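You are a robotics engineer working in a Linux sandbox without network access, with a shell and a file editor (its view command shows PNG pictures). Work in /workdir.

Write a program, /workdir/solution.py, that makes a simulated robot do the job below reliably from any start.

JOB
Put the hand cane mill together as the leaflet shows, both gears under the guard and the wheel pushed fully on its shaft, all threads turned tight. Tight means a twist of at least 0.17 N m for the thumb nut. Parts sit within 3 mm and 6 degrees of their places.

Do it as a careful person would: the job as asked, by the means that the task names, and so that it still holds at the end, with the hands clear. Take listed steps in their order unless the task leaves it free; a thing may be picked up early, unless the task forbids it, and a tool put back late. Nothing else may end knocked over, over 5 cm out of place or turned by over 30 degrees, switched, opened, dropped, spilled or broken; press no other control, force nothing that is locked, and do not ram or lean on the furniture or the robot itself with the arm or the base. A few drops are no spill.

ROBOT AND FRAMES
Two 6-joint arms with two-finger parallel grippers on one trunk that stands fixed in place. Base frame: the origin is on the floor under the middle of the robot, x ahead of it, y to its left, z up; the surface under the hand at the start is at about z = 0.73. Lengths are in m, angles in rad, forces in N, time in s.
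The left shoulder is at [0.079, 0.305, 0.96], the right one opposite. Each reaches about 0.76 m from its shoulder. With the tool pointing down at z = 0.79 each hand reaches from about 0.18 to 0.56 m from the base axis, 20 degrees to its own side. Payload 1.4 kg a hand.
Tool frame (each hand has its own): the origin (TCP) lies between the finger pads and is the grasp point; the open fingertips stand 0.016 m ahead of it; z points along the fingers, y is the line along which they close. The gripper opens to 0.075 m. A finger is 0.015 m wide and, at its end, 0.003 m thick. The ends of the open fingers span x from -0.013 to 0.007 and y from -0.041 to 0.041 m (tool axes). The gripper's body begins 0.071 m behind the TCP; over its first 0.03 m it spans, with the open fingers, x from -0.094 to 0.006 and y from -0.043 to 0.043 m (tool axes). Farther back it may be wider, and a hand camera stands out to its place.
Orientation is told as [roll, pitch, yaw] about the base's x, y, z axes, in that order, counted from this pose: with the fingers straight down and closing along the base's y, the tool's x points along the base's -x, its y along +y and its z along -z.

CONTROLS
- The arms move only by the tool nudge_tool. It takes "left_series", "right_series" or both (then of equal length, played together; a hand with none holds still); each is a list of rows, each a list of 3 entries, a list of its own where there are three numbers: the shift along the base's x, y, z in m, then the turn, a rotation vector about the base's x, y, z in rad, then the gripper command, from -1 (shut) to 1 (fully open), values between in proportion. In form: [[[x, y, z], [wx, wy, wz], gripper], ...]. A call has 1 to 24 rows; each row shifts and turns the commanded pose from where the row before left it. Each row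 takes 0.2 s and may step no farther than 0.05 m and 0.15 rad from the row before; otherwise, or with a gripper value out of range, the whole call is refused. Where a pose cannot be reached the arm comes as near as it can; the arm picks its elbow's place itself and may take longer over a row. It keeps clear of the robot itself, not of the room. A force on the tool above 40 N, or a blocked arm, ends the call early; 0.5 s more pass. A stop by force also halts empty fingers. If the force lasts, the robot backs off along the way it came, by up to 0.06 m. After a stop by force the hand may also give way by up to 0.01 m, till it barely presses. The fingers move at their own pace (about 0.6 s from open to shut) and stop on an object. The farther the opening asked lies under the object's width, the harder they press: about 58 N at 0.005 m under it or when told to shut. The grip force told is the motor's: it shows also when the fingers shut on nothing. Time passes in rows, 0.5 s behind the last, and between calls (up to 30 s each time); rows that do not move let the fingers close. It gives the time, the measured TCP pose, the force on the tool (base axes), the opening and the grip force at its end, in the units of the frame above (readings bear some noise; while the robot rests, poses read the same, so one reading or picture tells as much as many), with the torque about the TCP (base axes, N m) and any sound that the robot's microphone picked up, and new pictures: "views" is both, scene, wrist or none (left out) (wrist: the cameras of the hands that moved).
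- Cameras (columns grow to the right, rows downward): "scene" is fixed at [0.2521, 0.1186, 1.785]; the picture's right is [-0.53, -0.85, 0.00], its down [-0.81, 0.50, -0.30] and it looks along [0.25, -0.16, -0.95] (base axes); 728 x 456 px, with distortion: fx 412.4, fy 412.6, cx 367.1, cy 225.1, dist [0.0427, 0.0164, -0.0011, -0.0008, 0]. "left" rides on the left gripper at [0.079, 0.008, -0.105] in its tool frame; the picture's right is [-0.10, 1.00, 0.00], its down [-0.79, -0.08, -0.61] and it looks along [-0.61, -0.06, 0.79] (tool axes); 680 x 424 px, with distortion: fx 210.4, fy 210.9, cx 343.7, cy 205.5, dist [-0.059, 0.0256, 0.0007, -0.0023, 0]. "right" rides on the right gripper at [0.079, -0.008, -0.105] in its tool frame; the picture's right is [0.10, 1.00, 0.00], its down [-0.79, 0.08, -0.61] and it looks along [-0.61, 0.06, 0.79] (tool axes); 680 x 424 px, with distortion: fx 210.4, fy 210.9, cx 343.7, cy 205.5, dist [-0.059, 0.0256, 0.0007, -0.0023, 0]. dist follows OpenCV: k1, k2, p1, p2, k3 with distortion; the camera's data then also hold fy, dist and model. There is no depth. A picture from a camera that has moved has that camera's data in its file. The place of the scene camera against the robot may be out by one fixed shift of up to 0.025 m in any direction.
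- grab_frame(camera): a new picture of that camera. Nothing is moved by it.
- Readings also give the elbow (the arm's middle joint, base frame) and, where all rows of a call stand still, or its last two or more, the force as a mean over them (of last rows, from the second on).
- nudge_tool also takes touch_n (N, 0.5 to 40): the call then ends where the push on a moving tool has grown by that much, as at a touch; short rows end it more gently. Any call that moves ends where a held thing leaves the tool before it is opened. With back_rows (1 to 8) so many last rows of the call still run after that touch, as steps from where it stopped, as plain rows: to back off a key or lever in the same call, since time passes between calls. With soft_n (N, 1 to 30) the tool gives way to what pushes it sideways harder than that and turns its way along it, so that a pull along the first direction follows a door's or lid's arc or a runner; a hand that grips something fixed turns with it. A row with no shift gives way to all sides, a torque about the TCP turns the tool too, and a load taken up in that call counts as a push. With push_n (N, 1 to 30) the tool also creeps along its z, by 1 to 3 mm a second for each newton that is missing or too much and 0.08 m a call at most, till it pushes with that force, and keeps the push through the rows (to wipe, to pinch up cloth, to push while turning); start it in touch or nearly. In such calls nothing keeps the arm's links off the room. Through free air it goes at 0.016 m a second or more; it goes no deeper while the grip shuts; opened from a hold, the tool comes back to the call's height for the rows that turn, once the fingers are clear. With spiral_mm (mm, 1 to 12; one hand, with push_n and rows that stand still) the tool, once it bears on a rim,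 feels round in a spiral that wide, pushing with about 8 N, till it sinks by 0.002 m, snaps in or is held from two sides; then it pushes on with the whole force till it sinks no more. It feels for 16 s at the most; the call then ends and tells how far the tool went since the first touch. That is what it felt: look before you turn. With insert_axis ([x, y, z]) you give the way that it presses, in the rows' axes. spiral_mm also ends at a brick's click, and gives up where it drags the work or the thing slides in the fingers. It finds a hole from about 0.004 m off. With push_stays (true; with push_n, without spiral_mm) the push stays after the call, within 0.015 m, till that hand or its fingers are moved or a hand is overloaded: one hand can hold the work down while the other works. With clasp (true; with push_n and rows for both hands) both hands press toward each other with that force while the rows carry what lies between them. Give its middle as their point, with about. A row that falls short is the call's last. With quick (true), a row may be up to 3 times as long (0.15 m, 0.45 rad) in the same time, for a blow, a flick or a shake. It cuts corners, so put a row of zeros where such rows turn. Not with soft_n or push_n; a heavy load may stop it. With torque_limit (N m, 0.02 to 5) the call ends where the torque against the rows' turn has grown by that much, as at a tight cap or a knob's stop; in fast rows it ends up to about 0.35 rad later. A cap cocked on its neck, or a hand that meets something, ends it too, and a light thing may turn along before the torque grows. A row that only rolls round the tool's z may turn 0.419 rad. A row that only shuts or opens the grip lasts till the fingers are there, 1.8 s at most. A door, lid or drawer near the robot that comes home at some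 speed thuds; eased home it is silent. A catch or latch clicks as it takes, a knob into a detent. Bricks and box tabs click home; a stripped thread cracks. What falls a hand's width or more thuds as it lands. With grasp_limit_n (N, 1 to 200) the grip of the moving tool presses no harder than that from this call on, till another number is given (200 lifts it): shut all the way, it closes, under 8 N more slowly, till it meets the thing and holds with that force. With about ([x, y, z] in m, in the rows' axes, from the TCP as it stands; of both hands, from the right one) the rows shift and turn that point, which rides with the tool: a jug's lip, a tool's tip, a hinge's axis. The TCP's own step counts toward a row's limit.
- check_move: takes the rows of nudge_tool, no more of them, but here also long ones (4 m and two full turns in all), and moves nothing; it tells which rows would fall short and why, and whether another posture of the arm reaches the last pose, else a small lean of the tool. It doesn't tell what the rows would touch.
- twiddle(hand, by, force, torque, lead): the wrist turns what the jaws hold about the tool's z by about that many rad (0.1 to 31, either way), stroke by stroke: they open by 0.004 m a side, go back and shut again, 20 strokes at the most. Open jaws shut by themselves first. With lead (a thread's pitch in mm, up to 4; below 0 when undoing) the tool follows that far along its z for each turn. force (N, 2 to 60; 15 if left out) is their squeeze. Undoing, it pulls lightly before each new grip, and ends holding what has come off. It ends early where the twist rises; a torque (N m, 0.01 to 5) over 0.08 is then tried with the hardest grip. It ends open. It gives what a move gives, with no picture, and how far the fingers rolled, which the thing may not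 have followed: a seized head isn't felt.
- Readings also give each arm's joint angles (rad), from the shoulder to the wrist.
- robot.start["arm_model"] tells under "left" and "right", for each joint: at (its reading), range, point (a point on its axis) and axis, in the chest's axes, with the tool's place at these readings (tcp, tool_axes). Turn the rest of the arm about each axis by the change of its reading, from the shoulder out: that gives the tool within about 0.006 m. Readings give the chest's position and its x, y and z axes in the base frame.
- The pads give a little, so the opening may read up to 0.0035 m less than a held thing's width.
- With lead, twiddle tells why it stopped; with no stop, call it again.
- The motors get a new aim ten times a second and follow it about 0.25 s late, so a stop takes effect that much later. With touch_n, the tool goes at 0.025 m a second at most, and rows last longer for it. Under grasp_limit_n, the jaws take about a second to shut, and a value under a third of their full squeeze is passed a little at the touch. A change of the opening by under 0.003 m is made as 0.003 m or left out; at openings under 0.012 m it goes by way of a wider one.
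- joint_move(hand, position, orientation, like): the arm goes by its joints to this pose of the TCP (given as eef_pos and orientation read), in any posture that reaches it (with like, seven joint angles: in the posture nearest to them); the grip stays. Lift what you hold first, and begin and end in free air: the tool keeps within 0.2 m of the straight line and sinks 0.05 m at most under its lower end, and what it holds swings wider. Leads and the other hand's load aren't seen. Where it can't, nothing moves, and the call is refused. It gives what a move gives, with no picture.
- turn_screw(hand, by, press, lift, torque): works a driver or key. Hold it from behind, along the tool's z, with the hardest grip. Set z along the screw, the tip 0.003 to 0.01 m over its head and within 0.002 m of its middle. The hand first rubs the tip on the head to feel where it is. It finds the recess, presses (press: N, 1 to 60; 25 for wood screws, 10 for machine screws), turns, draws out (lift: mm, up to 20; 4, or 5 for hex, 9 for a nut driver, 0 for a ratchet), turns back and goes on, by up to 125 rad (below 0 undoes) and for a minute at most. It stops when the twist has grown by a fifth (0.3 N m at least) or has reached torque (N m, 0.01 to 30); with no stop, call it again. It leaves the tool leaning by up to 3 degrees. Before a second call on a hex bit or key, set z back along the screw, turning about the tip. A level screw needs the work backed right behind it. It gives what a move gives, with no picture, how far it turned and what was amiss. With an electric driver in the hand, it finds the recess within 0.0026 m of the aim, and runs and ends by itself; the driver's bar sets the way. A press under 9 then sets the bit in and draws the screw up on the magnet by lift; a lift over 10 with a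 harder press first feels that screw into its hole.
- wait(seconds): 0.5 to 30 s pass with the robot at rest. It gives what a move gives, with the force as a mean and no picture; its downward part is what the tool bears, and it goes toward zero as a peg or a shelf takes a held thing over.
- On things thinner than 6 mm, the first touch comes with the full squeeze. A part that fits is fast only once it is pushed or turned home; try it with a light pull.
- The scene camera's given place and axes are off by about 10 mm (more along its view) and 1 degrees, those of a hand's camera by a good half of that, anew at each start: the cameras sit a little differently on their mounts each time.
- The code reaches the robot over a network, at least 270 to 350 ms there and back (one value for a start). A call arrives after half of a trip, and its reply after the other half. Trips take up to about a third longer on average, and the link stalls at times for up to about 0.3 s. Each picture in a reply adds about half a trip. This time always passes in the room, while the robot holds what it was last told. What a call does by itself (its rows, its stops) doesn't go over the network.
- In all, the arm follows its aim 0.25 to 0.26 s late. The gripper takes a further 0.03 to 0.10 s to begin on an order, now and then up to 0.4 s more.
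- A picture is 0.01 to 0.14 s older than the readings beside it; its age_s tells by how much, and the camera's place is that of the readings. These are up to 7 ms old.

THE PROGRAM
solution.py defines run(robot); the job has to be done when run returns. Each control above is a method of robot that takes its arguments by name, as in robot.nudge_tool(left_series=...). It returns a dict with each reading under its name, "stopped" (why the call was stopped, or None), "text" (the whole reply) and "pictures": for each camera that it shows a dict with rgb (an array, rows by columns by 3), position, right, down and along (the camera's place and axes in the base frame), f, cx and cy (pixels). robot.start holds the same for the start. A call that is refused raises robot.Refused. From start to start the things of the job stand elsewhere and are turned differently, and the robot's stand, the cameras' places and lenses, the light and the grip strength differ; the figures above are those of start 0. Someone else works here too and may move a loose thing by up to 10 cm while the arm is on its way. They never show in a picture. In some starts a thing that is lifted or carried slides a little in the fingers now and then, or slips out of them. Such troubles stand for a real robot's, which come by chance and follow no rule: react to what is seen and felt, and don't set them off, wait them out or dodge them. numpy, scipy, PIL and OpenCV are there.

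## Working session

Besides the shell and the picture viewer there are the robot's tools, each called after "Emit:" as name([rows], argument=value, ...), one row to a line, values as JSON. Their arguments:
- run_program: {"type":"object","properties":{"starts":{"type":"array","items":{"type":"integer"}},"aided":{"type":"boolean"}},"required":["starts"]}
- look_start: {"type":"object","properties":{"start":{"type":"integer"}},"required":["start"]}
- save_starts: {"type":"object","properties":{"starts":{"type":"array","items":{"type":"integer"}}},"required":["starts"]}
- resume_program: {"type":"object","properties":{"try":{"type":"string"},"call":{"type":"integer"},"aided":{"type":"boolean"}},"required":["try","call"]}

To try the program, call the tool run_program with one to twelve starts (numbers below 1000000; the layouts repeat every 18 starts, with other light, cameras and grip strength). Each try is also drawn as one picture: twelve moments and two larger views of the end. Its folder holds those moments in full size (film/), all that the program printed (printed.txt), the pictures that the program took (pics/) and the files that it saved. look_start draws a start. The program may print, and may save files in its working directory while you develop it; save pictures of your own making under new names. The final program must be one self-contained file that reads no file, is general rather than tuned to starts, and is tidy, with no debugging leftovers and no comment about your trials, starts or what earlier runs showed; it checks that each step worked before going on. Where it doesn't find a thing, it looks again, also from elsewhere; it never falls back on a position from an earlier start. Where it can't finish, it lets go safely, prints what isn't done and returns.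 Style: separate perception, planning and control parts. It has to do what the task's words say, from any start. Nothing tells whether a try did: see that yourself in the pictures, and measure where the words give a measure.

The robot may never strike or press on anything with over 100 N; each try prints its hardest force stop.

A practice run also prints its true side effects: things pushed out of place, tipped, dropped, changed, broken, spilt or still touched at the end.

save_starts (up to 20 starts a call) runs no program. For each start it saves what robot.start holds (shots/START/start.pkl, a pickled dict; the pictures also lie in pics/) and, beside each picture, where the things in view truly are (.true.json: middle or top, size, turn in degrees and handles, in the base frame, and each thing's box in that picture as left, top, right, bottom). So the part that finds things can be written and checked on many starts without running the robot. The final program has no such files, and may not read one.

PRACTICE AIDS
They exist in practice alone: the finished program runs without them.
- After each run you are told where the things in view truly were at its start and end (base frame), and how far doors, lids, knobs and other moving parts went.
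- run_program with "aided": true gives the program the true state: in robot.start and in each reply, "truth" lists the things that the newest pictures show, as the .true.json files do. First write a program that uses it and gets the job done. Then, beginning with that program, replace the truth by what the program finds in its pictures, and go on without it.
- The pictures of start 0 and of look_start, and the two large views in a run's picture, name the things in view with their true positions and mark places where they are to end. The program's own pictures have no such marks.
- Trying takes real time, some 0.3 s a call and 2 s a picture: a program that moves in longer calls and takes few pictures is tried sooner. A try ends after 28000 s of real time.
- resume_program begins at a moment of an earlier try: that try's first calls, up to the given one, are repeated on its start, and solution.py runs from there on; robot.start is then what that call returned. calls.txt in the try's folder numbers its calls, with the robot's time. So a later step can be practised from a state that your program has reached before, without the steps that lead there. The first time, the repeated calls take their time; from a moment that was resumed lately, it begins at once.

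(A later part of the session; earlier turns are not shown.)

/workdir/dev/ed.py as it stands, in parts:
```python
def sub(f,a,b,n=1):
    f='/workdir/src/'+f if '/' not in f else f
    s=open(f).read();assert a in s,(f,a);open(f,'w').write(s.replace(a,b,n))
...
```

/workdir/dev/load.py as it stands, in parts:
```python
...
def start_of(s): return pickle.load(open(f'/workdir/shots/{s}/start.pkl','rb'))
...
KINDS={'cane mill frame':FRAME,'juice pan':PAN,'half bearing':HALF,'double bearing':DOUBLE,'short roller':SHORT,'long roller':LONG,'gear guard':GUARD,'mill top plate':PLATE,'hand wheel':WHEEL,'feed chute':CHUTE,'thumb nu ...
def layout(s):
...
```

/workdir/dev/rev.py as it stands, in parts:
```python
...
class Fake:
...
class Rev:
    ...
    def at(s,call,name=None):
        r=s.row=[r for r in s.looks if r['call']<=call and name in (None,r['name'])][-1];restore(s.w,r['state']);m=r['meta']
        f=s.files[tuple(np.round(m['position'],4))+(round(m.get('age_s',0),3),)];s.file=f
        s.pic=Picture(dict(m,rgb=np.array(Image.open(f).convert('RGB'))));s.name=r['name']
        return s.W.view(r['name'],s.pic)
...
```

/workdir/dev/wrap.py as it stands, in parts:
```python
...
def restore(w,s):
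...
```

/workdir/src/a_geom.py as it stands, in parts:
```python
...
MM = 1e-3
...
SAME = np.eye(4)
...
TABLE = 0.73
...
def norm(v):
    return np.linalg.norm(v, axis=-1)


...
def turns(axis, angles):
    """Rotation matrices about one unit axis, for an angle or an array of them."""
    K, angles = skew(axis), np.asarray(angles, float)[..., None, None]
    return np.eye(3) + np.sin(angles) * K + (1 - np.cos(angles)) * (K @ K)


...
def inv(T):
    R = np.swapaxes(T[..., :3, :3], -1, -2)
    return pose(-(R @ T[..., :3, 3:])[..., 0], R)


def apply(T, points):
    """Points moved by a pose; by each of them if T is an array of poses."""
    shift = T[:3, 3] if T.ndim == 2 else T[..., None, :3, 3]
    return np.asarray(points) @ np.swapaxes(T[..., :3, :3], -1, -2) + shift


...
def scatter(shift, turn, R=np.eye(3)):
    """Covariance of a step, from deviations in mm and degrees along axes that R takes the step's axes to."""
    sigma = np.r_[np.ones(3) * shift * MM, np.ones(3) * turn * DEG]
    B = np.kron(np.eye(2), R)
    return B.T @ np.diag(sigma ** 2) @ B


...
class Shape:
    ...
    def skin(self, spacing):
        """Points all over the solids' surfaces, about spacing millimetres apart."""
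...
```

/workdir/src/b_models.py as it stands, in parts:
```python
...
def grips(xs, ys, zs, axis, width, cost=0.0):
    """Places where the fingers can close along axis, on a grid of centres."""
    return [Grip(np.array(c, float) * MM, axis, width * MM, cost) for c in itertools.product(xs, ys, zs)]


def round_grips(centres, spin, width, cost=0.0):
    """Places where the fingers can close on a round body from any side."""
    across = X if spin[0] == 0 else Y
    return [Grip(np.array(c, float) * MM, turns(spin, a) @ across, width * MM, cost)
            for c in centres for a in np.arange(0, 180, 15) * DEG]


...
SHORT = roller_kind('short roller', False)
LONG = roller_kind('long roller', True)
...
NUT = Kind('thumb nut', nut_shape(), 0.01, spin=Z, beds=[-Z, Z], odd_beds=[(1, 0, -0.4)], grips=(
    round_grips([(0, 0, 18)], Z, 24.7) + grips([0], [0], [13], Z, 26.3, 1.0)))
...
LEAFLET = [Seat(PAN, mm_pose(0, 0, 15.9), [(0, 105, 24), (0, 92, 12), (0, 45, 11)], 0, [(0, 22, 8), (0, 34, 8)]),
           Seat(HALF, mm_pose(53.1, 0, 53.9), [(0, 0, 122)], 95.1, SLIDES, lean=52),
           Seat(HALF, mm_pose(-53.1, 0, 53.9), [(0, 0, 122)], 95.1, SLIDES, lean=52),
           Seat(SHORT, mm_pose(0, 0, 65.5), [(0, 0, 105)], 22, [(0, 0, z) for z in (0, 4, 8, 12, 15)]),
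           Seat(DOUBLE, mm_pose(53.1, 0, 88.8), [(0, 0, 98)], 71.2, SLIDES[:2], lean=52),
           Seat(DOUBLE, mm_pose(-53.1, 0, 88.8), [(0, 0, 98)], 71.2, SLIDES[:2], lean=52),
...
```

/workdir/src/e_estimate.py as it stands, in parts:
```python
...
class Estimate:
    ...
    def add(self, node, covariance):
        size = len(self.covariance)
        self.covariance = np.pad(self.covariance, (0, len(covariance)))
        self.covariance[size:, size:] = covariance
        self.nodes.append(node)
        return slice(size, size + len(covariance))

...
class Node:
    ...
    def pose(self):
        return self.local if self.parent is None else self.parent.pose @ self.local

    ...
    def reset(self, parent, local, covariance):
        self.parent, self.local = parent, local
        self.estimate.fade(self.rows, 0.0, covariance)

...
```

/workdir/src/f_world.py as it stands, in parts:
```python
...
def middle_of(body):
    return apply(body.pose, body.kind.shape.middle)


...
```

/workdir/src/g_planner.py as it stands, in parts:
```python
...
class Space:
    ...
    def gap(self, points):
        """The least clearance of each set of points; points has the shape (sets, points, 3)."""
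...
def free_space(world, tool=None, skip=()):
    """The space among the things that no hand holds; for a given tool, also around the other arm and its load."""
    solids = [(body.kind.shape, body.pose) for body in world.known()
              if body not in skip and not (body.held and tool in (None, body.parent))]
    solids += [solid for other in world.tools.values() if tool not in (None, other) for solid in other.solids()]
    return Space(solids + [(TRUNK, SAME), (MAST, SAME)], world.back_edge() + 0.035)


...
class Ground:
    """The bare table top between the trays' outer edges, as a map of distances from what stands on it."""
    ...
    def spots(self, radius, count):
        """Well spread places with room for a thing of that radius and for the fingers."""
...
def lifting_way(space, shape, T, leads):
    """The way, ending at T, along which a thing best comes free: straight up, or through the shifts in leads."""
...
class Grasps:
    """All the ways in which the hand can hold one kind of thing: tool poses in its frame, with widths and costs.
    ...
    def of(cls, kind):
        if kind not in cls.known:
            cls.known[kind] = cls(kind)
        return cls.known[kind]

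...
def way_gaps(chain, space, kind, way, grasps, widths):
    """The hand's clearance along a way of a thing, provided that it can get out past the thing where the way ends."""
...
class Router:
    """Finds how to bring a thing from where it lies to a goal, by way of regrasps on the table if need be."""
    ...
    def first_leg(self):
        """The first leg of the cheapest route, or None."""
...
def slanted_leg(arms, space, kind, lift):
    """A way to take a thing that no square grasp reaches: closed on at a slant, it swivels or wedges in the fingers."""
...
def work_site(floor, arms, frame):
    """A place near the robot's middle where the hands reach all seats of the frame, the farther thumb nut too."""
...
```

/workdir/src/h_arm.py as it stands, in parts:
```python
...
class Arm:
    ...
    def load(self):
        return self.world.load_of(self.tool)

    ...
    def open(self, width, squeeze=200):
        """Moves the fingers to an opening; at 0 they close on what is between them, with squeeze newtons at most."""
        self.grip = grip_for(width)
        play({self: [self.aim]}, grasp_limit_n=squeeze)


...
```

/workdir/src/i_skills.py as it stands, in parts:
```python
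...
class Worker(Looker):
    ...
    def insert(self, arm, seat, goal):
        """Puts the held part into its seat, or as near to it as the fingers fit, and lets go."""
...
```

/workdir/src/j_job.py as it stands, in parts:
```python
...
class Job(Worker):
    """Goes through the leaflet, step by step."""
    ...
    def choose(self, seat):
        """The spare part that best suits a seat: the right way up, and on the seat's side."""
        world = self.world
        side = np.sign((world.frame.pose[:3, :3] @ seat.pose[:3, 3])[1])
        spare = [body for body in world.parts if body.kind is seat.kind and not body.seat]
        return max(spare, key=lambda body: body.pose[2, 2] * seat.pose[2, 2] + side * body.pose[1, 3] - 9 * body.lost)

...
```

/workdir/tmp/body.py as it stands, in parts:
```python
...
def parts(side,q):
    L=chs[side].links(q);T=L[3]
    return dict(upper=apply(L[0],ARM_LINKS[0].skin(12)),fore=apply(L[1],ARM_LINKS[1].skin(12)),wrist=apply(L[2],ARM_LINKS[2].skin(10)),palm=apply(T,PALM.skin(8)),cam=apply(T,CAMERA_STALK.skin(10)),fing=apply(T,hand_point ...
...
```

```bash
cd /workdir && cat > tmp/v2.py <<'E'
exec(open('/workdir/dev/rev.py').read())
R=Rev('033_start49');R.at(777);w=R.w;W=R.W
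ck=pickle.load(open(R.dir+'/ck_fail.pkl','rb'));print(type(ck))
restore(w,ck if not isinstance(ck,tuple) else ck[0]) if 0 else None
R.at(897)
b=W.bodies[14];print(b.pose,b.parent.kind.name)
seat=LEAFLET[10]
space=free_space(W,skip=[b])
print('gap skin',space.gap(apply(b.pose,b.kind.shape.skin(3))[None]))
lift=lifting_way(space,b.kind.shape,b.pose,[])
goals=w.goals(seat,SAME[None])
r=Router(w.arms,space,b.kind,lift,goals,w.spots(b,10))
print('first finite',np.isfinite(r.first.costs).sum((1,2)))
G=Grasps.of(NUT)
for a in (0,1):
  idx=np.flatnonzero(np.isfinite(r.first.costs[a,0]))
  if len(idx):
    g=way_gaps(w.arms[a].chain,r.first.spaces[a],NUT,lift,G.poses[idx],G.widths[idx])
    ok=idx[g>0.8*MM]
    print(a,len(idx),len(ok),'best gaps',np.sort(g)[::-1][:5]*1e3)
    for k in ok[:20]: print('  ',G.poses[k][:3,2],G.widths[k],(b.pose@G.poses[k])[:3,1])
print(r.first_leg())
print(slanted_leg(w.arms,space,NUT,lift))
print(len(G.poses),G.family.max()+1)
E
python tmp/v2.py; grep -n "def round_grips" -A6 src/b_models.py; grep -n "def nut_shape" -A8 src/b_models.py; grep -n "^FINGER\b\|^FINGER_HULLS\|^PAD" -A4 src/b_models.py
```

```text
<class 'dict'>
94:def round_grips(centres, spin, width, cost=0.0):
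95-    """Places where the fingers can close on a round body from any side."""
96-    across = X if spin[0] == 0 else Y
97-    return [Grip(np.array(c, float) * MM, turns(spin, a) @ across, width * MM, cost)
98-            for c in centres for a in np.arange(0, 180, 15) * DEG]
99-
100-
48:def nut_shape():
49-    return Shape(painted(RED, [lathe([(7.9, 0), (7.9, 11)]), lathe([(12.35, 11), (12.35, 26.3)])]),
50-                 [lathe([(3.1, 0), (3.1, 26.3)], sides=16)])
51-
52-
53-def guard_shape():
54-    walls = [box(-11, -8, -31, 31, 0, 129), box(-8, 11, -31, -28, 0, 129), box(-8, 11, 28, 31, 0, 129),
55-             box(-8, 11, -28, 28, 126, 129)]
56-    return Shape(painted(YELLOW, walls) + [(lathe([(5.8, 129), (5.8, 143.6)], at=(-2.4, 0, 0)), BLACK)])
172:PAD, PAD_GIVE = np.array([0, 0, 6]) * MM, 0.9 * MM
173-FINGERTIP = np.array([2, 0, 15]) * MM
174-EYE = np.array([79, 0, -105]) * MM
175-FULL_OPENING = 0.075
176-
--
188:FINGER_HULLS = [finger_shape(side, HULL_SECTIONS) for side in (1, -1)]
189-PALM = Shape(painted(BLACK, [box(-95, 6, -43, 43, -90, -71), box(-90, 9, -30, 30, -71, -59),
190-                             box(-92, -72, -20, 20, -112, -90),
191-                             lathe([(29, -90), (29, -195)], at=(-44, 0, 0), sides=16)]))
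192-CAMERA_STALK = Shape(painted(BLACK, [box(-16, 80, -12, 12, -138, -120), box(66, 106, -26, 26, -138, -96)]))Traceback (most recent call last):
  File "/workdir/tmp/v2.py", line 6, in <module>
    b=W.bodies[14];print(b.pose,b.parent.kind.name)
                                ^^^^^^^^^^^^^
AttributeError: 'NoneType' object has no attribute 'kind'
```

```bash
cd /workdir && sed -i 's/print(b.pose,b.parent.kind.name)/print(b.pose,b.parent)/' tmp/v2.py && python tmp/v2.py; sed -n 170,190p src/b_models.py
```

```text
<class 'dict'>
[[-1.   -0.08  0.01  0.56]
 [-0.08  1.   -0.01 -0.25]
 [-0.01 -0.01 -1.    0.76]
 [ 0.    0.    0.    1.  ]] None
gap skin [-0.]
first finite [  0 145]
1 145 0 best gaps [-1.27 -1.31 -1.31 -1.32 -1.33]
None
None
1560 70
FINGER_SECTIONS = [(8.6, 9.2, -1.9, -1.2, 1.3), (-16.1, 8.6, -24.8, -0.6, 6.0), (-39.1, 8.9, -43.5, 0, 16.0),
                   (-52.4, 8.6, -66.4, 0, 21.3), (-58.1, 9.1, -88.5, 0, 22.5), (-64.8, 9.1, -88.5, 0, 22.5)]
PAD, PAD_GIVE = np.array([0, 0, 6]) * MM, 0.9 * MM
FINGERTIP = np.array([2, 0, 15]) * MM
EYE = np.array([79, 0, -105]) * MM
FULL_OPENING = 0.075


def finger_shape(side, sections):
    rings = [box(back, front, side * inner, side * outer, z, z)[::2] for z, front, back, inner, outer in sections]
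    return Shape(painted(BLACK, [np.vstack(pair) for pair in zip(rings, rings[1:])]))


FINGERS = [finger_shape(side, FINGER_SECTIONS) for side in (1, -1)]
FINGER_BLADES = [finger_shape(side, FINGER_SECTIONS[:4]) for side in (1, -1)]
HULL_SECTIONS = [(15, 7, -3, 0, 3), (8.6, 9.2, -10.4, 0, 3.3), (-16.1, 8.6, -39.1, 0, 6.0),
                 (-39.1, 8.9, -65.8, 0, 16.0), (-52.4, 8.6, -93, 0, 21.3), (-58.1, 9.1, -98, 0, 22.5),
                 (-64.8, 9.1, -98, 0, 22.5)]
FINGER_HULLS = [finger_shape(side, HULL_SECTIONS) for side in (1, -1)]
PALM = Shape(painted(BLACK, [box(-95, 6, -43, 43, -90, -71), box(-90, 9, -30, 30, -71, -59),
                             box(-92, -72, -20, 20, -112, -90),
```

```bash
cd /workdir && grep -n "def adopt" -B2 -A22 src/f_world.py;  grep -n "def release" -A22 src/f_world.py; grep -n "def search" -A50 src/f_world.py; grep -n "def identify" -A32 src/f_world.py
```

```text
373-                   for other in self.known() if other is not body)
374-
375:    def adopt(self, body, found):
376-        """Takes a fit as the pose of a body that was lost."""
377-        body.reset(None, found.pose, np.linalg.inv(found.information + np.linalg.inv(scatter(3, 4))) + scatter(2, 1.5))
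378-        body.lost, body.seat = False, None
379-        if (abs(apply(inv(self.frame.pose) @ body.pose, body.kind.shape.middle)[:2]) < (0.125, 0.085)).all():
380-            body.move_to(self.frame)
381-
382-    def constrain(self, a, b, T, covariance):
383-        """Takes in that node b is at T in node a, give or take the covariance."""
384-        information = np.linalg.inv(covariance)
385-        pull = information @ step_between(self.estimate.relation(a, b)[0], T)
386-        self.estimate.correct(a, b, information, pull, np.zeros((6, 6)))
387-
388-    def grasp(self, body, tool, grasp):
389-        """Closing fingers draw a thing to their middle and square it to their faces."""
390-        body.move_to(tool)
391-        body.seat, body.unsure = None, False
392-        body.loosen(scatter((0.3, 2.0, 0.3), (2.5, 0.6, 2.5), body.local[:3, :3]))
393-        self.constrain(body, tool, grasp, scatter((50, 0.5, 50), (0.8, 50, 0.8)))
394-        tool.load = min(body.kind.mass, 1.0)
395-
396-    def release(self, body, parent=None):
397-        body.parent.load = 0.0
396:    def release(self, body, parent=None):
397-        body.parent.load = 0.0
398-        body.move_to(parent)
399-
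400-    def load_of(self, tool):
401-        return next((body for body in self.parts if body.parent is tool), None)
348:    def search(self, body, shot, middle, radius):
349-        """Fits, best first, of a lost body near the middle: at rest, where it was last, or in a seat for its kind."""
350-        views = [self.view(shot.name, shot.picture)._replace(camera=shot.camera)]
351-        kind, places = body.kind, self.places(middle, radius)
352-        fits = find(kind, views, places, [body], kind.every_bed) if len(places) else []
353-        fits += [fit(views, [(kind.shape, SAME)], T, scatter(3, 4), [body])
354-                 for T in [body.pose] + [self.frame.pose @ seat.pose for seat in LEAFLET if seat.kind is kind]
355-                 if norm((apply(T, kind.shape.middle) - middle)[:2]) < radius]
356-        return sorted((f for f in fits if f.count >= 20 and self._has_room(body, f.pose)), key=merit, reverse=True)
357-
358-    def identify(self, shot, point, suspect):
359-        """Finds which lost part a close shot shows at a point: the suspect, one of another kind, or None."""
360-        rivals = [body for body in self.parts if body.lost and not body.held and body.kind is not suspect.kind]
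361-        claims = [(found, body) for body in [suspect] + rivals for found in self.search(body, shot, point, 0.025)[:1]
362-                  if convincing(found, body.kind)]
363-        if not claims:
364-            return None
365-        found, body = max(claims, key=lambda claim: evidence(claim[0]))
366-        self.adopt(body, found)
367-        return body
368-
369-    def _has_room(self, body, T):
370-        points, middle = apply(T, body.kind.shape.marks[:, :3]), apply(T, body.kind.shape.middle)
371-        return all((other.kind.shape.distance(apply(inv(other.pose), points)) < -3 * MM).mean() < 0.2
372-                   and (other.kind is not body.kind or norm(middle_of(other) - middle) > 10 * MM)
373-                   for other in self.known() if other is not body)
374-
375-    def adopt(self, body, found):
376-        """Takes a fit as the pose of a body that was lost."""
377-        body.reset(None, found.pose, np.linalg.inv(found.information + np.linalg.inv(scatter(3, 4))) + scatter(2, 1.5))
378-        body.lost, body.seat = False, None
379-        if (abs(apply(inv(self.frame.pose) @ body.pose, body.kind.shape.middle)[:2]) < (0.125, 0.085)).all():
380-            body.move_to(self.frame)
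381-
382-    def constrain(self, a, b, T, covariance):
383-        """Takes in that node b is at T in node a, give or take the covariance."""
384-        information = np.linalg.inv(covariance)
385-        pull = information @ step_between(self.estimate.relation(a, b)[0], T)
386-        self.estimate.correct(a, b, information, pull, np.zeros((6, 6)))
387-
388-    def grasp(self, body, tool, grasp):
389-        """Closing fingers draw a thing to their middle and square it to their faces."""
390-        body.move_to(tool)
391-        body.seat, body.unsure = None, False
392-        body.loosen(scatter((0.3, 2.0, 0.3), (2.5, 0.6, 2.5), body.local[:3, :3]))
393-        self.constrain(body, tool, grasp, scatter((50, 0.5, 50), (0.8, 50, 0.8)))
394-        tool.load = min(body.kind.mass, 1.0)
395-
396-    def release(self, body, parent=None):
397-        body.parent.load = 0.0
398-        body.move_to(parent)
358:    def identify(self, shot, point, suspect):
359-        """Finds which lost part a close shot shows at a point: the suspect, one of another kind, or None."""
360-        rivals = [body for body in self.parts if body.lost and not body.held and body.kind is not suspect.kind]
361-        claims = [(found, body) for body in [suspect] + rivals for found in self.search(body, shot, point, 0.025)[:1]
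362-                  if convincing(found, body.kind)]
363-        if not claims:
364-            return None
365-        found, body = max(claims, key=lambda claim: evidence(claim[0]))
366-        self.adopt(body, found)
367-        return body
368-
369-    def _has_room(self, body, T):
370-        points, middle = apply(T, body.kind.shape.marks[:, :3]), apply(T, body.kind.shape.middle)
371-        return all((other.kind.shape.distance(apply(inv(other.pose), points)) < -3 * MM).mean() < 0.2
372-                   and (other.kind is not body.kind or norm(middle_of(other) - middle) > 10 * MM)
373-                   for other in self.known() if other is not body)
374-
375-    def adopt(self, body, found):
376-        """Takes a fit as the pose of a body that was lost."""
377-        body.reset(None, found.pose, np.linalg.inv(found.information + np.linalg.inv(scatter(3, 4))) + scatter(2, 1.5))
378-        body.lost, body.seat = False, None
379-        if (abs(apply(inv(self.frame.pose) @ body.pose, body.kind.shape.middle)[:2]) < (0.125, 0.085)).all():
380-            body.move_to(self.frame)
381-
382-    def constrain(self, a, b, T, covariance):
383-        """Takes in that node b is at T in node a, give or take the covariance."""
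384-        information = np.linalg.inv(covariance)
385-        pull = information @ step_between(self.estimate.relation(a, b)[0], T)
386-        self.estimate.correct(a, b, information, pull, np.zeros((6, 6)))
387-
388-    def grasp(self, body, tool, grasp):
389-        """Closing fingers draw a thing to their middle and square it to their faces."""
390-        body.move_to(tool)
```

```bash
cd /workdir && cat tmp/routes.py; ls -t tmp/*.py | head -30; sed -n 100,160p src/b_models.py; cat dev/load.py
```

```text
exec(open('/workdir/dev/rev.py').read())
SITE_YAW=float(sys.argv[2])*DEG;CNT=int(sys.argv[1]);which=eval(sys.argv[3])
for s in map(int,sys.argv[4:]):
    w=Job(Fake(start_of(s)));W=w.world;L,F=layout(s);t=time.process_time()
    for b,(k,T) in zip([W.trays[0]]+W.parts[:8]+[W.trays[1]]+W.parts[8:],L): b.reset(None,T,scatter(1,1));b.lost=False
    W.frame.lost=False;W.frame.reset(None,work_site(Ground(free_space(W,skip=[W.frame]),W.trays),w.arms,F),scatter(1,1))
    out=[]
    for k,seat in enumerate(LEAFLET):
        b=w.choose(seat)
        if k in which:
            sp=free_space(W,skip=[b]);lift=lifting_way(sp,b.kind.shape,b.pose,np.zeros((0,3)))
            r=Router(w.arms,sp,b.kind,lift,w.goals(seat,SAME[None]),w.spots(b,CNT));leg=r.first_leg()
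            rel=r.hops[-1][3][0].goals[r.hops[-1][3][1]].release*1e3 if leg else None
            out.append('%s:%s%.1f%s'%(b.kind.name[:3]+('w%.0f'%(1e3*r.last.grasps.widths[r.last.member(r.hops[-1][0],r.hops[-1][3][1],r.hops[-1][1])]) if leg else ''),''.join('LR'[h[0]] for h in r.hops),r.cost,'/%d'%norm(rel) if leg and rel.any() else ''))
        b.reset(W.frame,seat.pose,scatter(1,1));b.seat=seat
    print(*sys.argv[1:3],s,(W.frame.pose[:2,3]*1e3).round(),'room%.0f'%(1e3*Ground(free_space(W,skip=[W.frame]+W.parts),W.trays).room(apply(W.frame.pose,FRAME.shape.skin(10))).min()),*out,'t%d'%(time.process_time()-t),flush=True)
tmp/v2.py
tmp/v1.py
tmp/v.py
tmp/carry.py
tmp/e.py
tmp/routes.py
tmp/chute.py
tmp/surv.py
tmp/q.py
tmp/lags.py
tmp/e4.py
tmp/e3.py
tmp/sh16.py
tmp/e2.py
tmp/e1.py
tmp/tw.py
tmp/nutroom.py
tmp/forces.py
tmp/c19.py
tmp/fing3.py
tmp/fing2.py
tmp/fing.py
tmp/ch6d.py
tmp/ch6c.py
tmp/ch6.py
tmp/ch6b.py
tmp/x5.py
tmp/x4.py
tmp/x3.py
tmp/x2.py

class Kind:
    """What is known of one kind of thing: its shape, mass, grips, symmetries and the sides it can lie on."""

    def __init__(self, name, shape, mass=0.0, grips=(), twins=(), spin=None, beds=(), odd_beds=()):
        self.name, self.shape, self.mass, self.grips, self.spin = name, shape, mass, grips, spin
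        self.twins = pose(R=np.array([np.eye(3)] + [HALF_TURNS[axis] for axis in twins]))
        if spin is not None:
            self.twins = pose(R=turns(spin, np.arange(24) * 15 * DEG))
        self.beds = [self._lying_on(down) for down in beds]
        self.every_bed = self.beds + [self._lying_on(down) for down in odd_beds]
        self.paint = shape.paints[0]

    def _lying_on(self, down):
        """The pose on the plane z = 0, with the middle over the origin, on the face that looks most nearly down."""
        faces = ConvexHull(self.shape.vertices).equations
        face = faces[np.argmax(faces[:, :3] @ np.asarray(down, float))]
        R = aligning(face[:3], -Z)
        return pose(np.r_[-(R @ self.shape.middle)[:2], -face[3]], R)


def bearing_kind(name, height, grooves, twins, beds):
    levels = np.linspace(5 - height / 2, height / 2 - 5, 3 if height < 30 else 5)
    places = (grips([0], [0], levels, X, 22.6) + grips([0], [-9, 9], levels, X, 22.6, 0.3)
              + grips([0], [0], levels, Y, 39.7, 1.5) + grips([0], [-11, 11], [0], Z, height, 1.0))
    return Kind(name, bearing_shape(height, grooves), height * 0.005, places, twins, beds=beds)


def roller_kind(name, long):
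    places = round_grips([(0, 0, 0), (-7, 0, 0)], X, 45) + round_grips([(7, 0, 0), (-14, 0, 0)], X, 45, 0.5)
    return Kind(name, roller_shape(long), 0.5, places, spin=X, odd_beds=[(0.02, 0, -1)])


FRAME = Kind('frame', frame_shape(), 2.2, odd_beds=[-Z], grips=(
    grips([-53.1, 53.1], [-24.3, 24.3], [112], X, 16) + grips([-53.1, 53.1], [-24.3, 24.3], [112], Y, 17.6)))
HALF = bearing_kind('half bearing', 23.6, 1, 'z', [-Z, Z, X, Y])
DOUBLE = bearing_kind('double bearing', 45.7, 2, 'xyz', [-Z, X, Y])
SHORT = roller_kind('short roller', False)
LONG = roller_kind('long roller', True)
PAN = Kind('juice pan', Shape(painted(STEEL, basin(42.2, 49.5, 8, 1.3, 2.5, 19.4, 3.3))), 0.1, twins='z', beds=[-Z, Z],
           grips=(grips([-41.3, 41.3], [-32, -16, 0, 16, 32], [12, 15], X, 2)
                  + grips([0], [-48.6, 48.6], [12, 15], Y, 2)))
PLATE = Kind('top plate', plate_shape(), 0.6, twins='z', beds=[-Z], odd_beds=[(0, 0.46, 0.89)], grips=(
    grips([-8, 0, 8], [0], [18.5, 20, 21.5], Y, 10.9) + grips([-20, 0, 20], [0], [6], Y, 66, 1.0)))
NUT = Kind('thumb nut', nut_shape(), 0.01, spin=Z, beds=[-Z, Z], odd_beds=[(1, 0, -0.4)], grips=(
    round_grips([(0, 0, 18)], Z, 24.7) + grips([0], [0], [13], Z, 26.3, 1.0)))
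GUARD = Kind('gear guard', guard_shape(), 0.1, beds=[-Z, -X, X, Y, -Y], grips=(
    round_grips([(-2.4, 0, 137.5), (-2.4, 0, 140)], Z, 11.6) + grips([0], [0], [70, 100, 120], Y, 62, 0.3)
    + grips([0], [-26, 26], [70, 100, 122], X, 22, 0.6)))
CHUTE = Kind('feed chute', chute_shape(), 0.05, beds=[(0, 1, -0.58), (0, -1, -0.28), (1, 0, -0.21), (-1, 0, -0.21)],
             odd_beds=[Z, X, -X], grips=(
    grips([0], [-14, 0, 12, 26], [69, 75], X, 35.2) + grips([-16.6, 16.6], [-14, 0], [74], X, 2, 0.7)
    + grips([0], [0], [32, 44], X, 10, 0.7) + grips([0], [0], [32, 44], Y, 10, 0.7)
    + grips([-14, 14], [-12, 9, 30], [69.2], Z, 17.5, 0.7) + grips([-12, 12], [9], [66], Y, 62, 1.2)))
WHEEL = Kind('hand wheel', wheel_shape(), 0.25, beds=[-Z], odd_beds=[(-0.4, 0, 0.9)], grips=(
    round_grips([(0, 0, 18), (0, 0, 20.5)], Z, 25) + round_grips([(52.1, 0, 45)], Z, 17.6, 2.5)))
LEFT_TRAY = Kind('left tray', tray_shape(-40.2, True), odd_beds=[-Z])
RIGHT_TRAY = Kind('right tray', tray_shape(-15, False), odd_beds=[-Z])

# The trays' compartments: where the parts are looked for first.
KIT = {LEFT_TRAY: [(HALF, mm_pose(100, -113.5, 17.9)), (DOUBLE, mm_pose(35, -113.5, 28.9)),
import os;os.environ["OMP_NUM_THREADS"]="1";os.environ["OPENBLAS_NUM_THREADS"]="1"
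import glob,pickle,json,time,sys,os
def source(upto='z'): return ''.join(open(f).read() for f in sorted(glob.glob('/workdir/src/*.py')) if os.path.basename(f)[0]<=upto)
for _f in sorted(glob.glob('/workdir/src/*.py')): exec(compile(open(_f).read(),_f,'exec'))
np.set_printoptions(precision=2,suppress=True,linewidth=170)
U6=np.r_[[1e3]*3,[1/DEG]*3]
def start_of(s): return pickle.load(open(f'/workdir/shots/{s}/start.pkl','rb'))
def truth_of(s): return json.load(open(glob.glob(f'/workdir/shots/{s}/pics/*scene*.true.json')[0]))['things']
def grid(ims,cols,out='/workdir/tmp/a.png'):
    H=max(i.shape[0] for i in ims);W=max(i.shape[1] for i in ims)
    ims=[cv2.copyMakeBorder(i,0,H-i.shape[0],0,W-i.shape[1],0) for i in ims]
    while len(ims)%cols: ims.append(np.zeros_like(ims[0]))
    cv2.imwrite(out,np.vstack([np.hstack(ims[i:i+cols]) for i in range(0,len(ims),cols)]))
KINDS={'cane mill frame':FRAME,'juice pan':PAN,'half bearing':HALF,'double bearing':DOUBLE,'short roller':SHORT,'long roller':LONG,'gear guard':GUARD,'mill top plate':PLATE,'hand wheel':WHEEL,'feed chute':CHUTE,'thumb nut':NUT}
def layout(s):
    T=truth_of(s);g=lambda n:[t for t in T if t['name']==n]
    out=[]
    for tray,n,k,dy in((LEFT_TRAY,'juice pan',PAN,0),(RIGHT_TRAY,'mill top plate',PLATE,0)):
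        t=g(n)[0];P=flat_pose(*t['centre'][:2],TABLE+.006,t['yaw']*DEG)@inv([p for kk,p in KIT[tray] if kk is k][0]);out.append([tray,P]);out+=[[kk,P@p] for kk,p in KIT[tray]]
    t=g('feed chute')[0]
    if t['tilt']>10: [o for o in out if o[0] is CHUTE][0][1]=flat_pose(*t['centre'][:2],t['foot_top_z'][0],t['yaw']*DEG)@CHUTE.beds[2]
    hs=[o for o in out if o[0] is HALF][1:]
    for t in g('half bearing'):
        if t['tilt']<10 and min(norm(o[1][:2,3]-t['centre'][:2]) for o in hs)>.01: out[1][1]=flat_pose(*t['centre'],t['yaw']*DEG)
    t=g('cane mill frame')[0]
    return out,flat_pose(*t['centre'][:2],TABLE,t['yaw']*DEG)
def draw(view,s=2,roi=None,gamma=0.75,only=None):
    pic=view.picture;im=(255*(pic.rgb[...,::-1]/255.)**gamma).astype(np.uint8);flip=pic.width==680
    if flip: im=im[::-1,::-1]
    x0,y0,x1,y1=roi or (0,0,pic.width,pic.height)
    im=cv2.resize(np.ascontiguousarray(im[y0:y1,x0:x1]),None,fx=s,fy=s,interpolation=cv2.INTER_CUBIC);sc=in_camera(view)
    for (own,_,_),(sh,T) in zip(view.solids,sc):
        if sh in ARM_LINKS or sh is PALM or sh is CAMERA_STALK or (only and own not in only): continue
        o=Outline(pic,sh,T,SAME,sc,spacing=1.5 if s>1.5 else 2.5,most=5000)
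        if o.count<2: continue
        c=Matches([o],np.zeros((6,6)),False).match(np.zeros(6),0.8)[1]
        for u,cc in zip(o.pixels,c):
            if flip:u=np.array([679,423])-u
            u=(u-[x0,y0]+0.5)*s-0.5
            cv2.circle(im,(int(u[0]*16),int(u[1]*16)),14 if s>2.5 else 10,(0,255,0) if cc>0.5 else (255,0,255),-1,cv2.LINE_AA,4)
    return im
def given(d): return pose(d['position'],orthonormal(np.c_[d['right'],d['down'],d['along']]))
```

```bash
cd /workdir && for d in runs/029* runs/030* runs/031* runs/033*; do echo -n "$d: "; grep MOVED $d/log.txt | awk '{ $2=""; print}' | sed -E 's/ +/ /g; s/\[ /[/g' | head -2 | tr '\n' ';'; echo; done | cut -c1-220
```

```text
runs/029_start22: 74 juice pan [680. 561. 784.] [338. 411. 773.] tilt 1;99 juice pan [337. 411. 779.] [416. 178. 781.] tilt 1;
runs/029_start23: 202 juice pan [635. 405. 746.] [636. 401. 746.] tilt 0;206 juice pan [636. 401. 784.] [422. 229. 956.] tilt 6;
runs/029_start25: 84 juice pan [635. 404. 782.] [309. 300. 775.] tilt 2;110 juice pan [311. 295. 780.] [415. 166. 781.] tilt 1;
runs/029_start26: 137 juice pan [670. 371. 783.] [426. 75. 856.] tilt 7;138 juice pan [426. 75. 856.] [413. 35. 779.] tilt 1;
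runs/029_start27: 90 juice pan [636. 406. 788.] [446. 191. 859.] tilt 10;91 juice pan [446. 191. 859.] [422. 160. 780.] tilt 1;
runs/029_start28: 103 juice pan [689. 530. 780.] [339. 411. 773.] tilt 1;129 juice pan [334. 413. 778.] [415. 177. 779.] tilt 1;
runs/029_start30: 160 juice pan [663. 504. 783.] [331. 408. 773.] tilt 3;186 juice pan [330. 413. 779.] [418. 169. 779.] tilt 1;
runs/029_start34: 77 juice pan [686. 556. 785.] [340. 417. 774.] tilt 1;103 juice pan [339. 422. 779.] [417. 176. 781.] tilt 1;
runs/029_start37: 73 juice pan [624. 415. 783.] [399. 196. 862.] tilt 8;74 juice pan [399. 196. 862.] [416. 170. 778.] tilt 2;
runs/030_start38: 154 juice pan [635. 306. 781.] [309. 161. 774.] tilt 1;180 juice pan [308. 159. 779.] [415. 34. 780.] tilt 1;
runs/030_start39: 116 juice pan [687. 405. 781.] [480. 131. 885.] tilt 13;117 juice pan [480. 131. 885.] [413. 29. 778.] tilt 1;
runs/030_start41: 164 juice pan [634. 406. 784.] [497. 274. 885.] tilt 23;165 juice pan [497. 274. 885.] [417. 176. 778.] tilt 1;
runs/030_start42: 23 cane mill frame [503. -82. 809.] [505. -77. 809.] tilt 0;49 gear guard [674. 177. 808.] [742. 57. 749.] tilt 90;
runs/030_start43: 80 juice pan [636. 405. 787.] [430. 9. 905.] tilt 11;81 juice pan [430. 9. 905.] [468. -49. 774.] tilt 1;
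runs/030_start50: 122 juice pan [683. 544. 781.] [340. 407. 772.] tilt 1;149 juice pan [338. 411. 778.] [413. 170. 782.] tilt 2;
runs/030_start51: 146 juice pan [685. 456. 782.] [340. 399. 774.] tilt 1;154 juice pan [339. 400. 740.] [333. 402. 740.] tilt 0;
runs/030_start54: 122 juice pan [633. 308. 783.] [303. 162. 781.] tilt 0;150 juice pan [308. 160. 777.] [418. 37. 780.] tilt 1;
runs/030_start55: 71 juice pan [623. 416. 785.] [425. 199. 816.] tilt 11;72 juice pan [425. 199. 816.] [419. 171. 779.] tilt 2;
runs/031_start41: 166 juice pan [635. 406. 783.] [558. 152. 935.] tilt 5;167 juice pan [558. 152. 935.] [471. -36. 770.] tilt 1;
runs/031_start42: 
runs/031_start43: 85 juice pan [634. 402. 782.] [309. 299. 774.] tilt 0;95 juice pan [310. 299. 740.] [305. 295. 740.] tilt 0;
runs/031_start51: 120 juice pan [687. 456. 783.] [338. 409. 773.] tilt 1;147 juice pan [336. 413. 779.] [417. 175. 778.] tilt 0;
runs/031_start56: 57 cane mill frame [398. -76. 813.] [397. -76. 809.] tilt 0;164 juice pan [637. 305. 782.] [309. 270. 776.] tilt 1;
runs/031_start58: 79 juice pan [678. 559. 781.] [338. 410. 773.] tilt 1;107 juice pan [332. 413. 777.] [412. 178. 779.] tilt 1;
runs/031_start60: 139 juice pan [671. 314. 781.] [331. 171. 778.] tilt 1;166 juice pan [333. 168. 778.] [414. 35. 780.] tilt 1;
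runs/031_start63: 83 juice pan [635. 406. 783.] [533. 50. 1054.] tilt 24;84 juice pan [533. 50. 1054.] [475. -42. 775.] tilt 1;
runs/031_start65: 53 cane mill frame [459. 94. 812.] [461. 98. 809.] tilt 0;204 juice pan [689. 457. 783.] [341. 410. 770.] tilt 1;
runs/033_start36: 141 juice pan [632. 309. 783.] [300. 272. 775.] tilt 1;148 juice pan [302. 271. 740.] [297. 275. 740.] tilt 0;
runs/033_start42: 143 juice pan [672. 314. 784.] [334. 172. 775.] tilt 2;170 juice pan [329. 168. 779.] [416. 38. 780.] tilt 1;
runs/033_start44: 18 half bearing [488. 94. 742.] [428. 16. 742.] tilt 0;
runs/033_start46: 88 juice pan [690. 531. 783.] [289. 497. 772.] tilt 1;98 juice pan [290. 501. 740.] [286. 502. 740.] tilt 0;
runs/033_start48: 187 juice pan [662. 504. 781.] [340. 409. 775.] tilt 2;214 juice pan [336. 413. 777.] [416. 175. 779.] tilt 0;
runs/033_start49: 174 juice pan [686. 507. 783.] [338. 411. 773.] tilt 2;182 juice pan [340. 414. 740.] [336. 414. 740.] tilt 0;
runs/033_start52: 118 juice pan [687. 555. 783.] [341. 411. 773.] tilt 2;145 juice pan [339. 413. 777.] [415. 171. 780.] tilt 1;
runs/033_start57: 130 juice pan [685. 405. 783.] [536. 185. 872.] tilt 14;131 juice pan [536. 185. 872.] [414. 34. 777.] tilt 1;
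runs/033_start73: 74 juice pan [626. 415. 784.] [418. 213. 846.] tilt 6;75 juice pan [418. 213. 846.] [414. 169. 780.] tilt 1;
```

```bash
cd /workdir && python - <<'E'
import sys;sys.path.insert(0,'/workdir/dev')
from ed import *
sub('b_models.py',"""    round_grips([(0, 0, 18)], Z, 24.7) + grips([0], [0], [13], Z, 26.3, 1.0)))""","""    round_grips([(0, 0, 18)], Z, 24.7) + round_grips([(0, 0, 13.5)], Z, 24.7, 1.0)
    + grips([0], [0], [13], Z, 26.3, 1.0)))""")
E
python tmp/v2.py | cut -c1-200 | head -16
grep -n "def places" -A14 src/f_world.py
cat > tmp/mc.py <<'E'
exec(open('/workdir/dev/rev.py').read())
rng=np.random.default_rng(int(sys.argv[1]));T0=time.time();LIM=float(sys.argv[2]);steps=eval(sys.argv[3]) if len(sys.argv)>3 else range(15)
starts=sorted(int(os.path.basename(d)) for d in glob.glob('/workdir/shots/*') if int(os.path.basename(d))<18)
def setup(s,k):
    w=Job(Fake(start_of(s)));W=w.world;L,F=layout(s)
    for b,(kk,T) in zip([W.trays[0]]+W.parts[:8]+[W.trays[1]]+W.parts[8:],L): b.reset(None,T,scatter(1,1));b.lost=False
    W.frame.lost=False;W.frame.reset(None,work_site(Ground(free_space(W,skip=[W.frame]),W.trays),w.arms,F),scatter(1,1))
    for seat in LEAFLET[:k]:
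        b=w.choose(seat);b.reset(W.frame,seat.pose,scatter(1,1));b.seat=seat
    return w,W,w.choose(LEAFLET[k])
def route(w,b,seat):
    W=w.world;sp=free_space(W,skip=[b]);lift=lifting_way(sp,b.kind.shape,b.pose,np.zeros((0,3)))
    for n in (10,36):
        leg=Router(w.arms,sp,b.kind,lift,w.goals(seat,SAME[None]),w.spots(b,n)).first_leg()
        if leg: return 'ok%d'%n
    return 'slant' if slanted_leg(w.arms,sp,b.kind,lift) else 'NONE'
if __name__=='__main__':
  while time.time()-T0<LIM:
    s=int(rng.choice(starts));k=int(rng.choice(steps));w,W,b=setup(s,k);sp=free_space(W,skip=[b]);m=middle_of(b);kind=b.kind
    for _ in range(300):
        a=rng.uniform(0,6.28);d=rng.uniform(.03,.1);p=m[:2]+d*np.array([np.cos(a),np.sin(a)])
        same=rng.random()<.5;bi=int(rng.integers(len(kind.every_bed)))
        R=b.pose[:3,:3] if same and kind not in (SHORT,LONG) else kind.every_bed[bi][:3,:3]
        R=turns(Z,rng.uniform(0,6.28))@R
        for z in (TABLE,TABLE+.006):
            T=pose(np.r_[p-(R@kind.shape.middle)[:2],z-(kind.shape.vertices@R.T)[:,2].min()+.0003],R)
            g=sp.gap(apply(T,kind.shape.skin(3))[None])[0]
            if g>-.0004: break
        ontray=any((abs(apply(inv(t.pose),np.r_[p,0.73])[:2])<t.kind.shape.high[:2]).all() for t in W.trays)
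        if g>-.0004 and ontray==(z>TABLE): break
    else: continue
    b.reset(None,T,scatter(1,1));t=time.process_time();r=route(w,b,LEAFLET[k])
    print(r,s,k,kind.name,'same' if same else bi,(p*1e3).round(),'tray' if ontray else 'table','t%.0f'%(time.process_time()-t),flush=True)
    if r=='NONE': pickle.dump((s,k,T),open(f'/workdir/tmp/none_{sys.argv[1]}_{int(time.time()-T0)}.pkl','wb'))
E
(python tmp/mc.py 1 420 > tmp/mc1.txt 2>&1 &  python tmp/mc.py 2 420 > tmp/mc2.txt 2>&1; wait); cat tmp/mc?.txt | awk '{print $1,$4,$5}' | sort | uniq -c; grep -h -E "NONE|slant" tmp/mc?.txt
```

```text
<class 'dict'>
[[-1.   -0.08  0.01  0.56]
 [-0.08  1.   -0.01 -0.25]
 [-0.01 -0.01 -1.    0.76]
 [ 0.    0.    0.    1.  ]] None
gap skin [-0.]
first finite [  0 288]
1 288 32 best gaps [3.15 3.14 3.13 2.92 2.89]
   [0. 0. 1.] 0.0247 [0.94 0.33 0.01]
   [0. 0. 1.] 0.0247 [1.   0.08 0.01]
   [0. 0. 1.] 0.0247 [ 0.98 -0.19  0.01]
   [-0.    0.1   0.99] 0.0247 [1.   0.08 0.01]
   [-0.03  0.1   0.99] 0.0247 [ 0.98 -0.19  0.01]
   [-0.05  0.09  0.99] 0.0247 [ 0.9  -0.43  0.01]
   [-0.    0.21  0.98] 0.0247 [1.   0.08 0.01]
   [-0.1   0.18  0.98] 0.0247 [ 0.9  -0.43  0.01]
338:    def places(self, middle, radius, spacing=0.005):
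339-        """Points near the middle on which a thing can rest: on the table, in the trays and on the frame's base."""
340-        points = ground(middle[0] + np.array([-radius, radius]), middle[1] + np.array([-radius, radius]), spacing)
341-        points = points[(norm(points[:, :2] - middle[:2]) < radius) & (points[:, 0] > NEAR_EDGE)
342-                        & (points[:, 0] < self.back_edge() + 0.04)]
343-        for body, height in [(tray, TRAY_FLOOR) for tray in self.trays] + [(self.frame, FRAME_BASE)]:
344-            over = (abs(apply(inv(body.pose), points)[:, :2]) < body.kind.shape.high[:2]).all(1)
345-            points[over & (not body.lost), 2] = TABLE + height
346-        return points
347-
348-    def search(self, body, shot, middle, radius):
349-        """Fits, best first, of a lost body near the middle: at rest, where it was last, or in a seat for its kind."""
350-        views = [self.view(shot.name, shot.picture)._replace(camera=shot.camera)]
351-        kind, places = body.kind, self.places(middle, radius)
352-        fits = find(kind, views, places, [body], kind.every_bed) if len(places) else []
      1 NONE gear guard
      2 NONE half bearing
      7 NONE hand wheel
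      9 NONE juice pan
      2 NONE thumb nut
     10 NONE top plate
     63 ok10 double bearing
     26 ok10 feed chute
     39 ok10 gear guard
    154 ok10 half bearing
     23 ok10 hand wheel
     23 ok10 juice pan
     36 ok10 long roller
     24 ok10 short roller
     61 ok10 thumb nut
     20 ok10 top plate
      1 ok36 feed chute
      3 slant feed chute
      2 slant half bearing
      3 slant hand wheel
      4 slant juice pan
     15 slant short roller
      8 slant thumb nut
     14 slant top plate
slant 11 3 short roller 0 [616. 454.] tray t3
NONE 4 0 juice pan 0 [648. 577.] tray t1
NONE 17 1 half bearing 2 [ 562. -165.] tray t5
slant 11 3 short roller same [606. 448.] tray t3
NONE 8 9 top plate 1 [ 722. -415.] tray t0
slant 6 0 juice pan 0 [673. 281.] tray t1
slant 5 9 top plate 1 [ 583. -329.] tray t1
NONE 0 0 juice pan 1 [649. 233.] tray t1
slant 17 14 hand wheel 1 [ 672. -266.] tray t0
slant 5 1 half bearing same [ 450. -266.] tray t3
NONE 2 0 juice pan 1 [600. 310.] tray t1
slant 5 1 half bearing 3 [ 478. -249.] tray t5
NONE 10 0 juice pan 1 [685. 498.] tray t1
slant 5 9 top plate 1 [ 618. -386.] tray t0
slant 14 9 top plate 1 [ 698. -183.] tray t0
slant 12 11 thumb nut 2 [497. 561.] tray t1
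NONE 13 9 top plate 1 [ 617. -362.] table t0
slant 4 11 thumb nut 2 [475. 661.] table t1
NONE 9 11 thumb nut 1 [488. 433.] tray t1
slant 0 3 short roller same [584. 266.] tray t2
slant 1 11 thumb nut 1 [334. 425.] table t1
slant 9 9 top plate 1 [ 623. -332.] tray t0
slant 6 3 short roller 0 [583. 274.] tray t2
slant 11 11 thumb nut 2 [537. 553.] table t1
NONE 10 0 juice pan 1 [656. 521.] tray t1
slant 10 0 juice pan 0 [708. 485.] tray t1
NONE 14 14 hand wheel 1 [656. -92.] tray t1
slant 9 12 feed chute 4 [464. 270.] tray t5
NONE 10 0 juice pan 0 [702. 495.] tray t1
slant 0 9 top plate same [ 561. -443.] tray t1
slant 10 9 top plate 1 [ 609. -271.] tray t0
slant 9 11 thumb nut 1 [438. 353.] tray t1
NONE 15 0 juice pan 1 [658. 441.] tray t1
slant 13 9 top plate 1 [ 646. -259.] tray t0
slant 0 14 hand wheel 1 [ 675. -371.] tray t1
NONE 0 14 hand wheel 1 [ 682. -303.] tray t1
slant 15 3 short roller 0 [605. 462.] tray t4
slant 10 3 short roller same [662. 516.] tray t2
NONE 6 9 top plate 1 [ 686. -506.] tray t0
NONE 6 9 top plate 1 [ 709. -481.] tray t0
slant 1 9 top plate 1 [ 525. -377.] tray t1
NONE 14 0 juice pan 1 [651. 469.] tray t1
NONE 14 14 hand wheel 1 [740. -66.] tray t2
NONE 8 9 top plate 1 [ 737. -416.] tray t0
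NONE 3 9 top plate 1 [ 723. -342.] tray t0
slant 8 3 short roller same [620. 354.] tray t3
slant 0 10 thumb nut 1 [ 485. -501.] tray t1
slant 17 3 short roller 0 [663. 401.] tray t2
slant 15 9 top plate 1 [ 650. -328.] tray t0
NONE 11 11 thumb nut 2 [555. 457.] tray t1
slant 4 0 juice pan 0 [642. 589.] tray t1
slant 1 9 top plate 1 [ 627. -347.] tray t0
slant 8 11 thumb nut 2 [402. 346.] table t1
slant 15 3 short roller same [628. 407.] tray t3
slant 16 0 juice pan 0 [666. 521.] tray t1
NONE 1 2 half bearing 0 [516. 218.] tray t4
NONE 2 9 top plate 1 [ 565. -516.] tray t0
NONE 6 9 top plate 0 [ 614. -470.] tray t1
slant 5 9 top plate 1 [ 597. -393.] tray t0
slant 10 9 top plate 1 [ 652. -225.] tray t0
NONE 4 0 juice pan same [698. 517.] tray t1
slant 16 3 short roller same [641. 584.] tray t2
NONE 16 14 hand wheel 1 [ 680. -153.] tray t1
NONE 12 13 gear guard 2 [612. 359.] tray t6
slant 2 9 top plate 1 [ 544. -497.] tray t0
slant 11 3 short roller same [616. 433.] tray t3
slant 13 3 short roller same [656. 514.] tray t2
slant 3 3 short roller same [611. 325.] tray t2
NONE 8 14 hand wheel 1 [ 716. -250.] tray t0
NONE 8 9 top plate same [ 708. -422.] tray t0
slant 1 9 top plate 1 [ 563. -354.] tray t0
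slant 8 3 short roller 0 [617. 372.] tray t2
slant 13 3 short roller 0 [614. 476.] tray t2
slant 3 10 thumb nut 1 [ 521. -374.] tray t1
slant 2 12 feed chute 4 [580. 173.] tray t6
slant 3 12 feed chute 4 [641. 287.] tray t5
NONE 13 14 hand wheel 1 [ 712. -228.] tray t1
slant 12 14 hand wheel 1 [ 654. -225.] tray t1
NONE 5 14 hand wheel 1 [ 679. -251.] tray t1
NONE 8 9 top plate same [ 631. -417.] tray t1
```

```bash
cd /workdir && cat > tmp/dist.py <<'E'
exec(open('/workdir/dev/rev.py').read())
for d in sorted(glob.glob('/workdir/runs/0[23]*')):
    try: L=pickle.load(open(d+'/log.pkl','rb'))
    except Exception: continue
    T0=L['start'].get('truth')
    if not T0: continue
    log=open(d+'/log.txt').read()
    if 'CHECKPOINT survey' not in log: continue
    first={};ev=[]
    picks=[(int(l.split()[0]),l.split()[2]) for l in log.splitlines() if len(l.split())>2 and l.split()[1]=='close_on']
    home=[t for t in T0 if t['name'] in KINDS]
    done=set()
    for r in L['rows']:
        T=r.get('truth')
        if not T: continue
        for t in T:
            if t['name'] not in KINDS: continue
            c=np.array(t['centre']);hs=[h for h in home if h['name']==t['name']]
            if not hs: continue
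            h=min(hs,key=lambda h:norm(c-h['centre']));dd=norm((c-h['centre'])[:2])
            if id(h) in done: continue
            if dd<.005 and c[2]>h['centre'][2]+.006: done.add(id(h));continue
            if .008<dd<.16 and c[2]<h['centre'][2]+.03 and c[0]>.38:
                if t['name']=='cane mill frame' and any(n.startswith('frame') and k<r['call']-6 for k,n in picks): done.add(id(h));continue
                if any(norm(np.array(u['centre'])-h['centre'])<.004 for u in T if u['name']==t['name']): continue
                done.add(id(h));ev.append('%d %s d%.0f dyaw%.0f tilt%d>%d dz%.0f'%(r['call'],t['name'],dd*1e3,(t['yaw']-h['yaw']+180)%360-180,h['tilt'],t['tilt'],(c[2]-h['centre'][2])*1e3))
    print(os.path.basename(d),'; '.join(ev))
E
python tmp/dist.py 2>&1 | cut -c1-200
```

```text
020_start1 
020_start14 
020_start15 
020_start2 596 hand wheel d30 dyaw0 tilt0>0 dz0
020_start3 
020_start4 
020_start6 701 mill top plate d16 dyaw4 tilt0>0 dz0
020_start7 507 mill top plate d10 dyaw0 tilt0>0 dz0
021_start11 
021_start13 
021_start14 189 half bearing d30 dyaw1 tilt0>0 dz0
021_start15 
021_start2 107 juice pan d58 dyaw-1 tilt0>0 dz0; 959 feed chute d151 dyaw48 tilt3>77 dz-32
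021_start3 
021_start4 
021_start6 
022_start0 
022_start11 
022_start13 
022_start15 
022_start17 500 double bearing d108 dyaw14 tilt0>0 dz0; 500 half bearing d105 dyaw15 tilt180>180 dz0; 500 long roller d86 dyaw15 tilt90>90 dz0; 500 mill top plate d54 dyaw15 tilt0>0 dz0; 500 hand whee
022_start2 
022_start4 302 half bearing d30 dyaw1 tilt180>180 dz0
022_start6 
023_start11 
023_start13 
023_start17 249 half bearing d30 dyaw-1 tilt0>0 dz0; 564 half bearing d13 dyaw0 tilt180>180 dz0; 628 half bearing d19 dyaw-12 tilt180>180 dz0
023_start19 1042 feed chute d42 dyaw15 tilt3>46 dz-16
023_start21 
023_start22 
023_start32 110 juice pan d56 dyaw-1 tilt0>0 dz0
023_start6 1190 hand wheel d52 dyaw-36 tilt0>0 dz0
029_start22 
029_start23 
029_start25 677 half bearing d98 dyaw-31 tilt180>180 dz0
029_start26 
029_start27 
029_start28 1200 feed chute d11 dyaw-5 tilt77>77 dz0
029_start30 
029_start34 
029_start37 
030_start38 
030_start39 550 half bearing d54 dyaw1 tilt180>180 dz0
030_start41 
030_start42 51 gear guard d138 dyaw50 tilt0>90 dz-60; 191 cane mill frame d63 dyaw23 tilt0>0 dz0; 191 half bearing d9 dyaw-27 tilt0>0 dz0; 626 juice pan d8 dyaw0 tilt0>0 dz0; 626 half bearing d9 dyaw1
030_start43 
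030_start50 
030_start51 
030_start54 
030_start55 
031_start41 984 thumb nut d56 dyaw24 tilt0>0 dz0
031_start42 
031_start43 
031_start51 551 half bearing d69 dyaw-17 tilt180>180 dz0
031_start56 
031_start58 222 half bearing d30 dyaw1 tilt0>0 dz0
031_start60 
031_start63 
031_start65 
033_start36 
033_start42 
033_start44 19 half bearing d98 dyaw-10 tilt0>0 dz0
033_start46 713 thumb nut d68 dyaw8 tilt0>0 dz0
033_start48 
033_start49 768 thumb nut d92 dyaw46 tilt0>180 dz0
033_start52 443 hand wheel d34 dyaw0 tilt0>0 dz0
033_start57 
033_start73 
```

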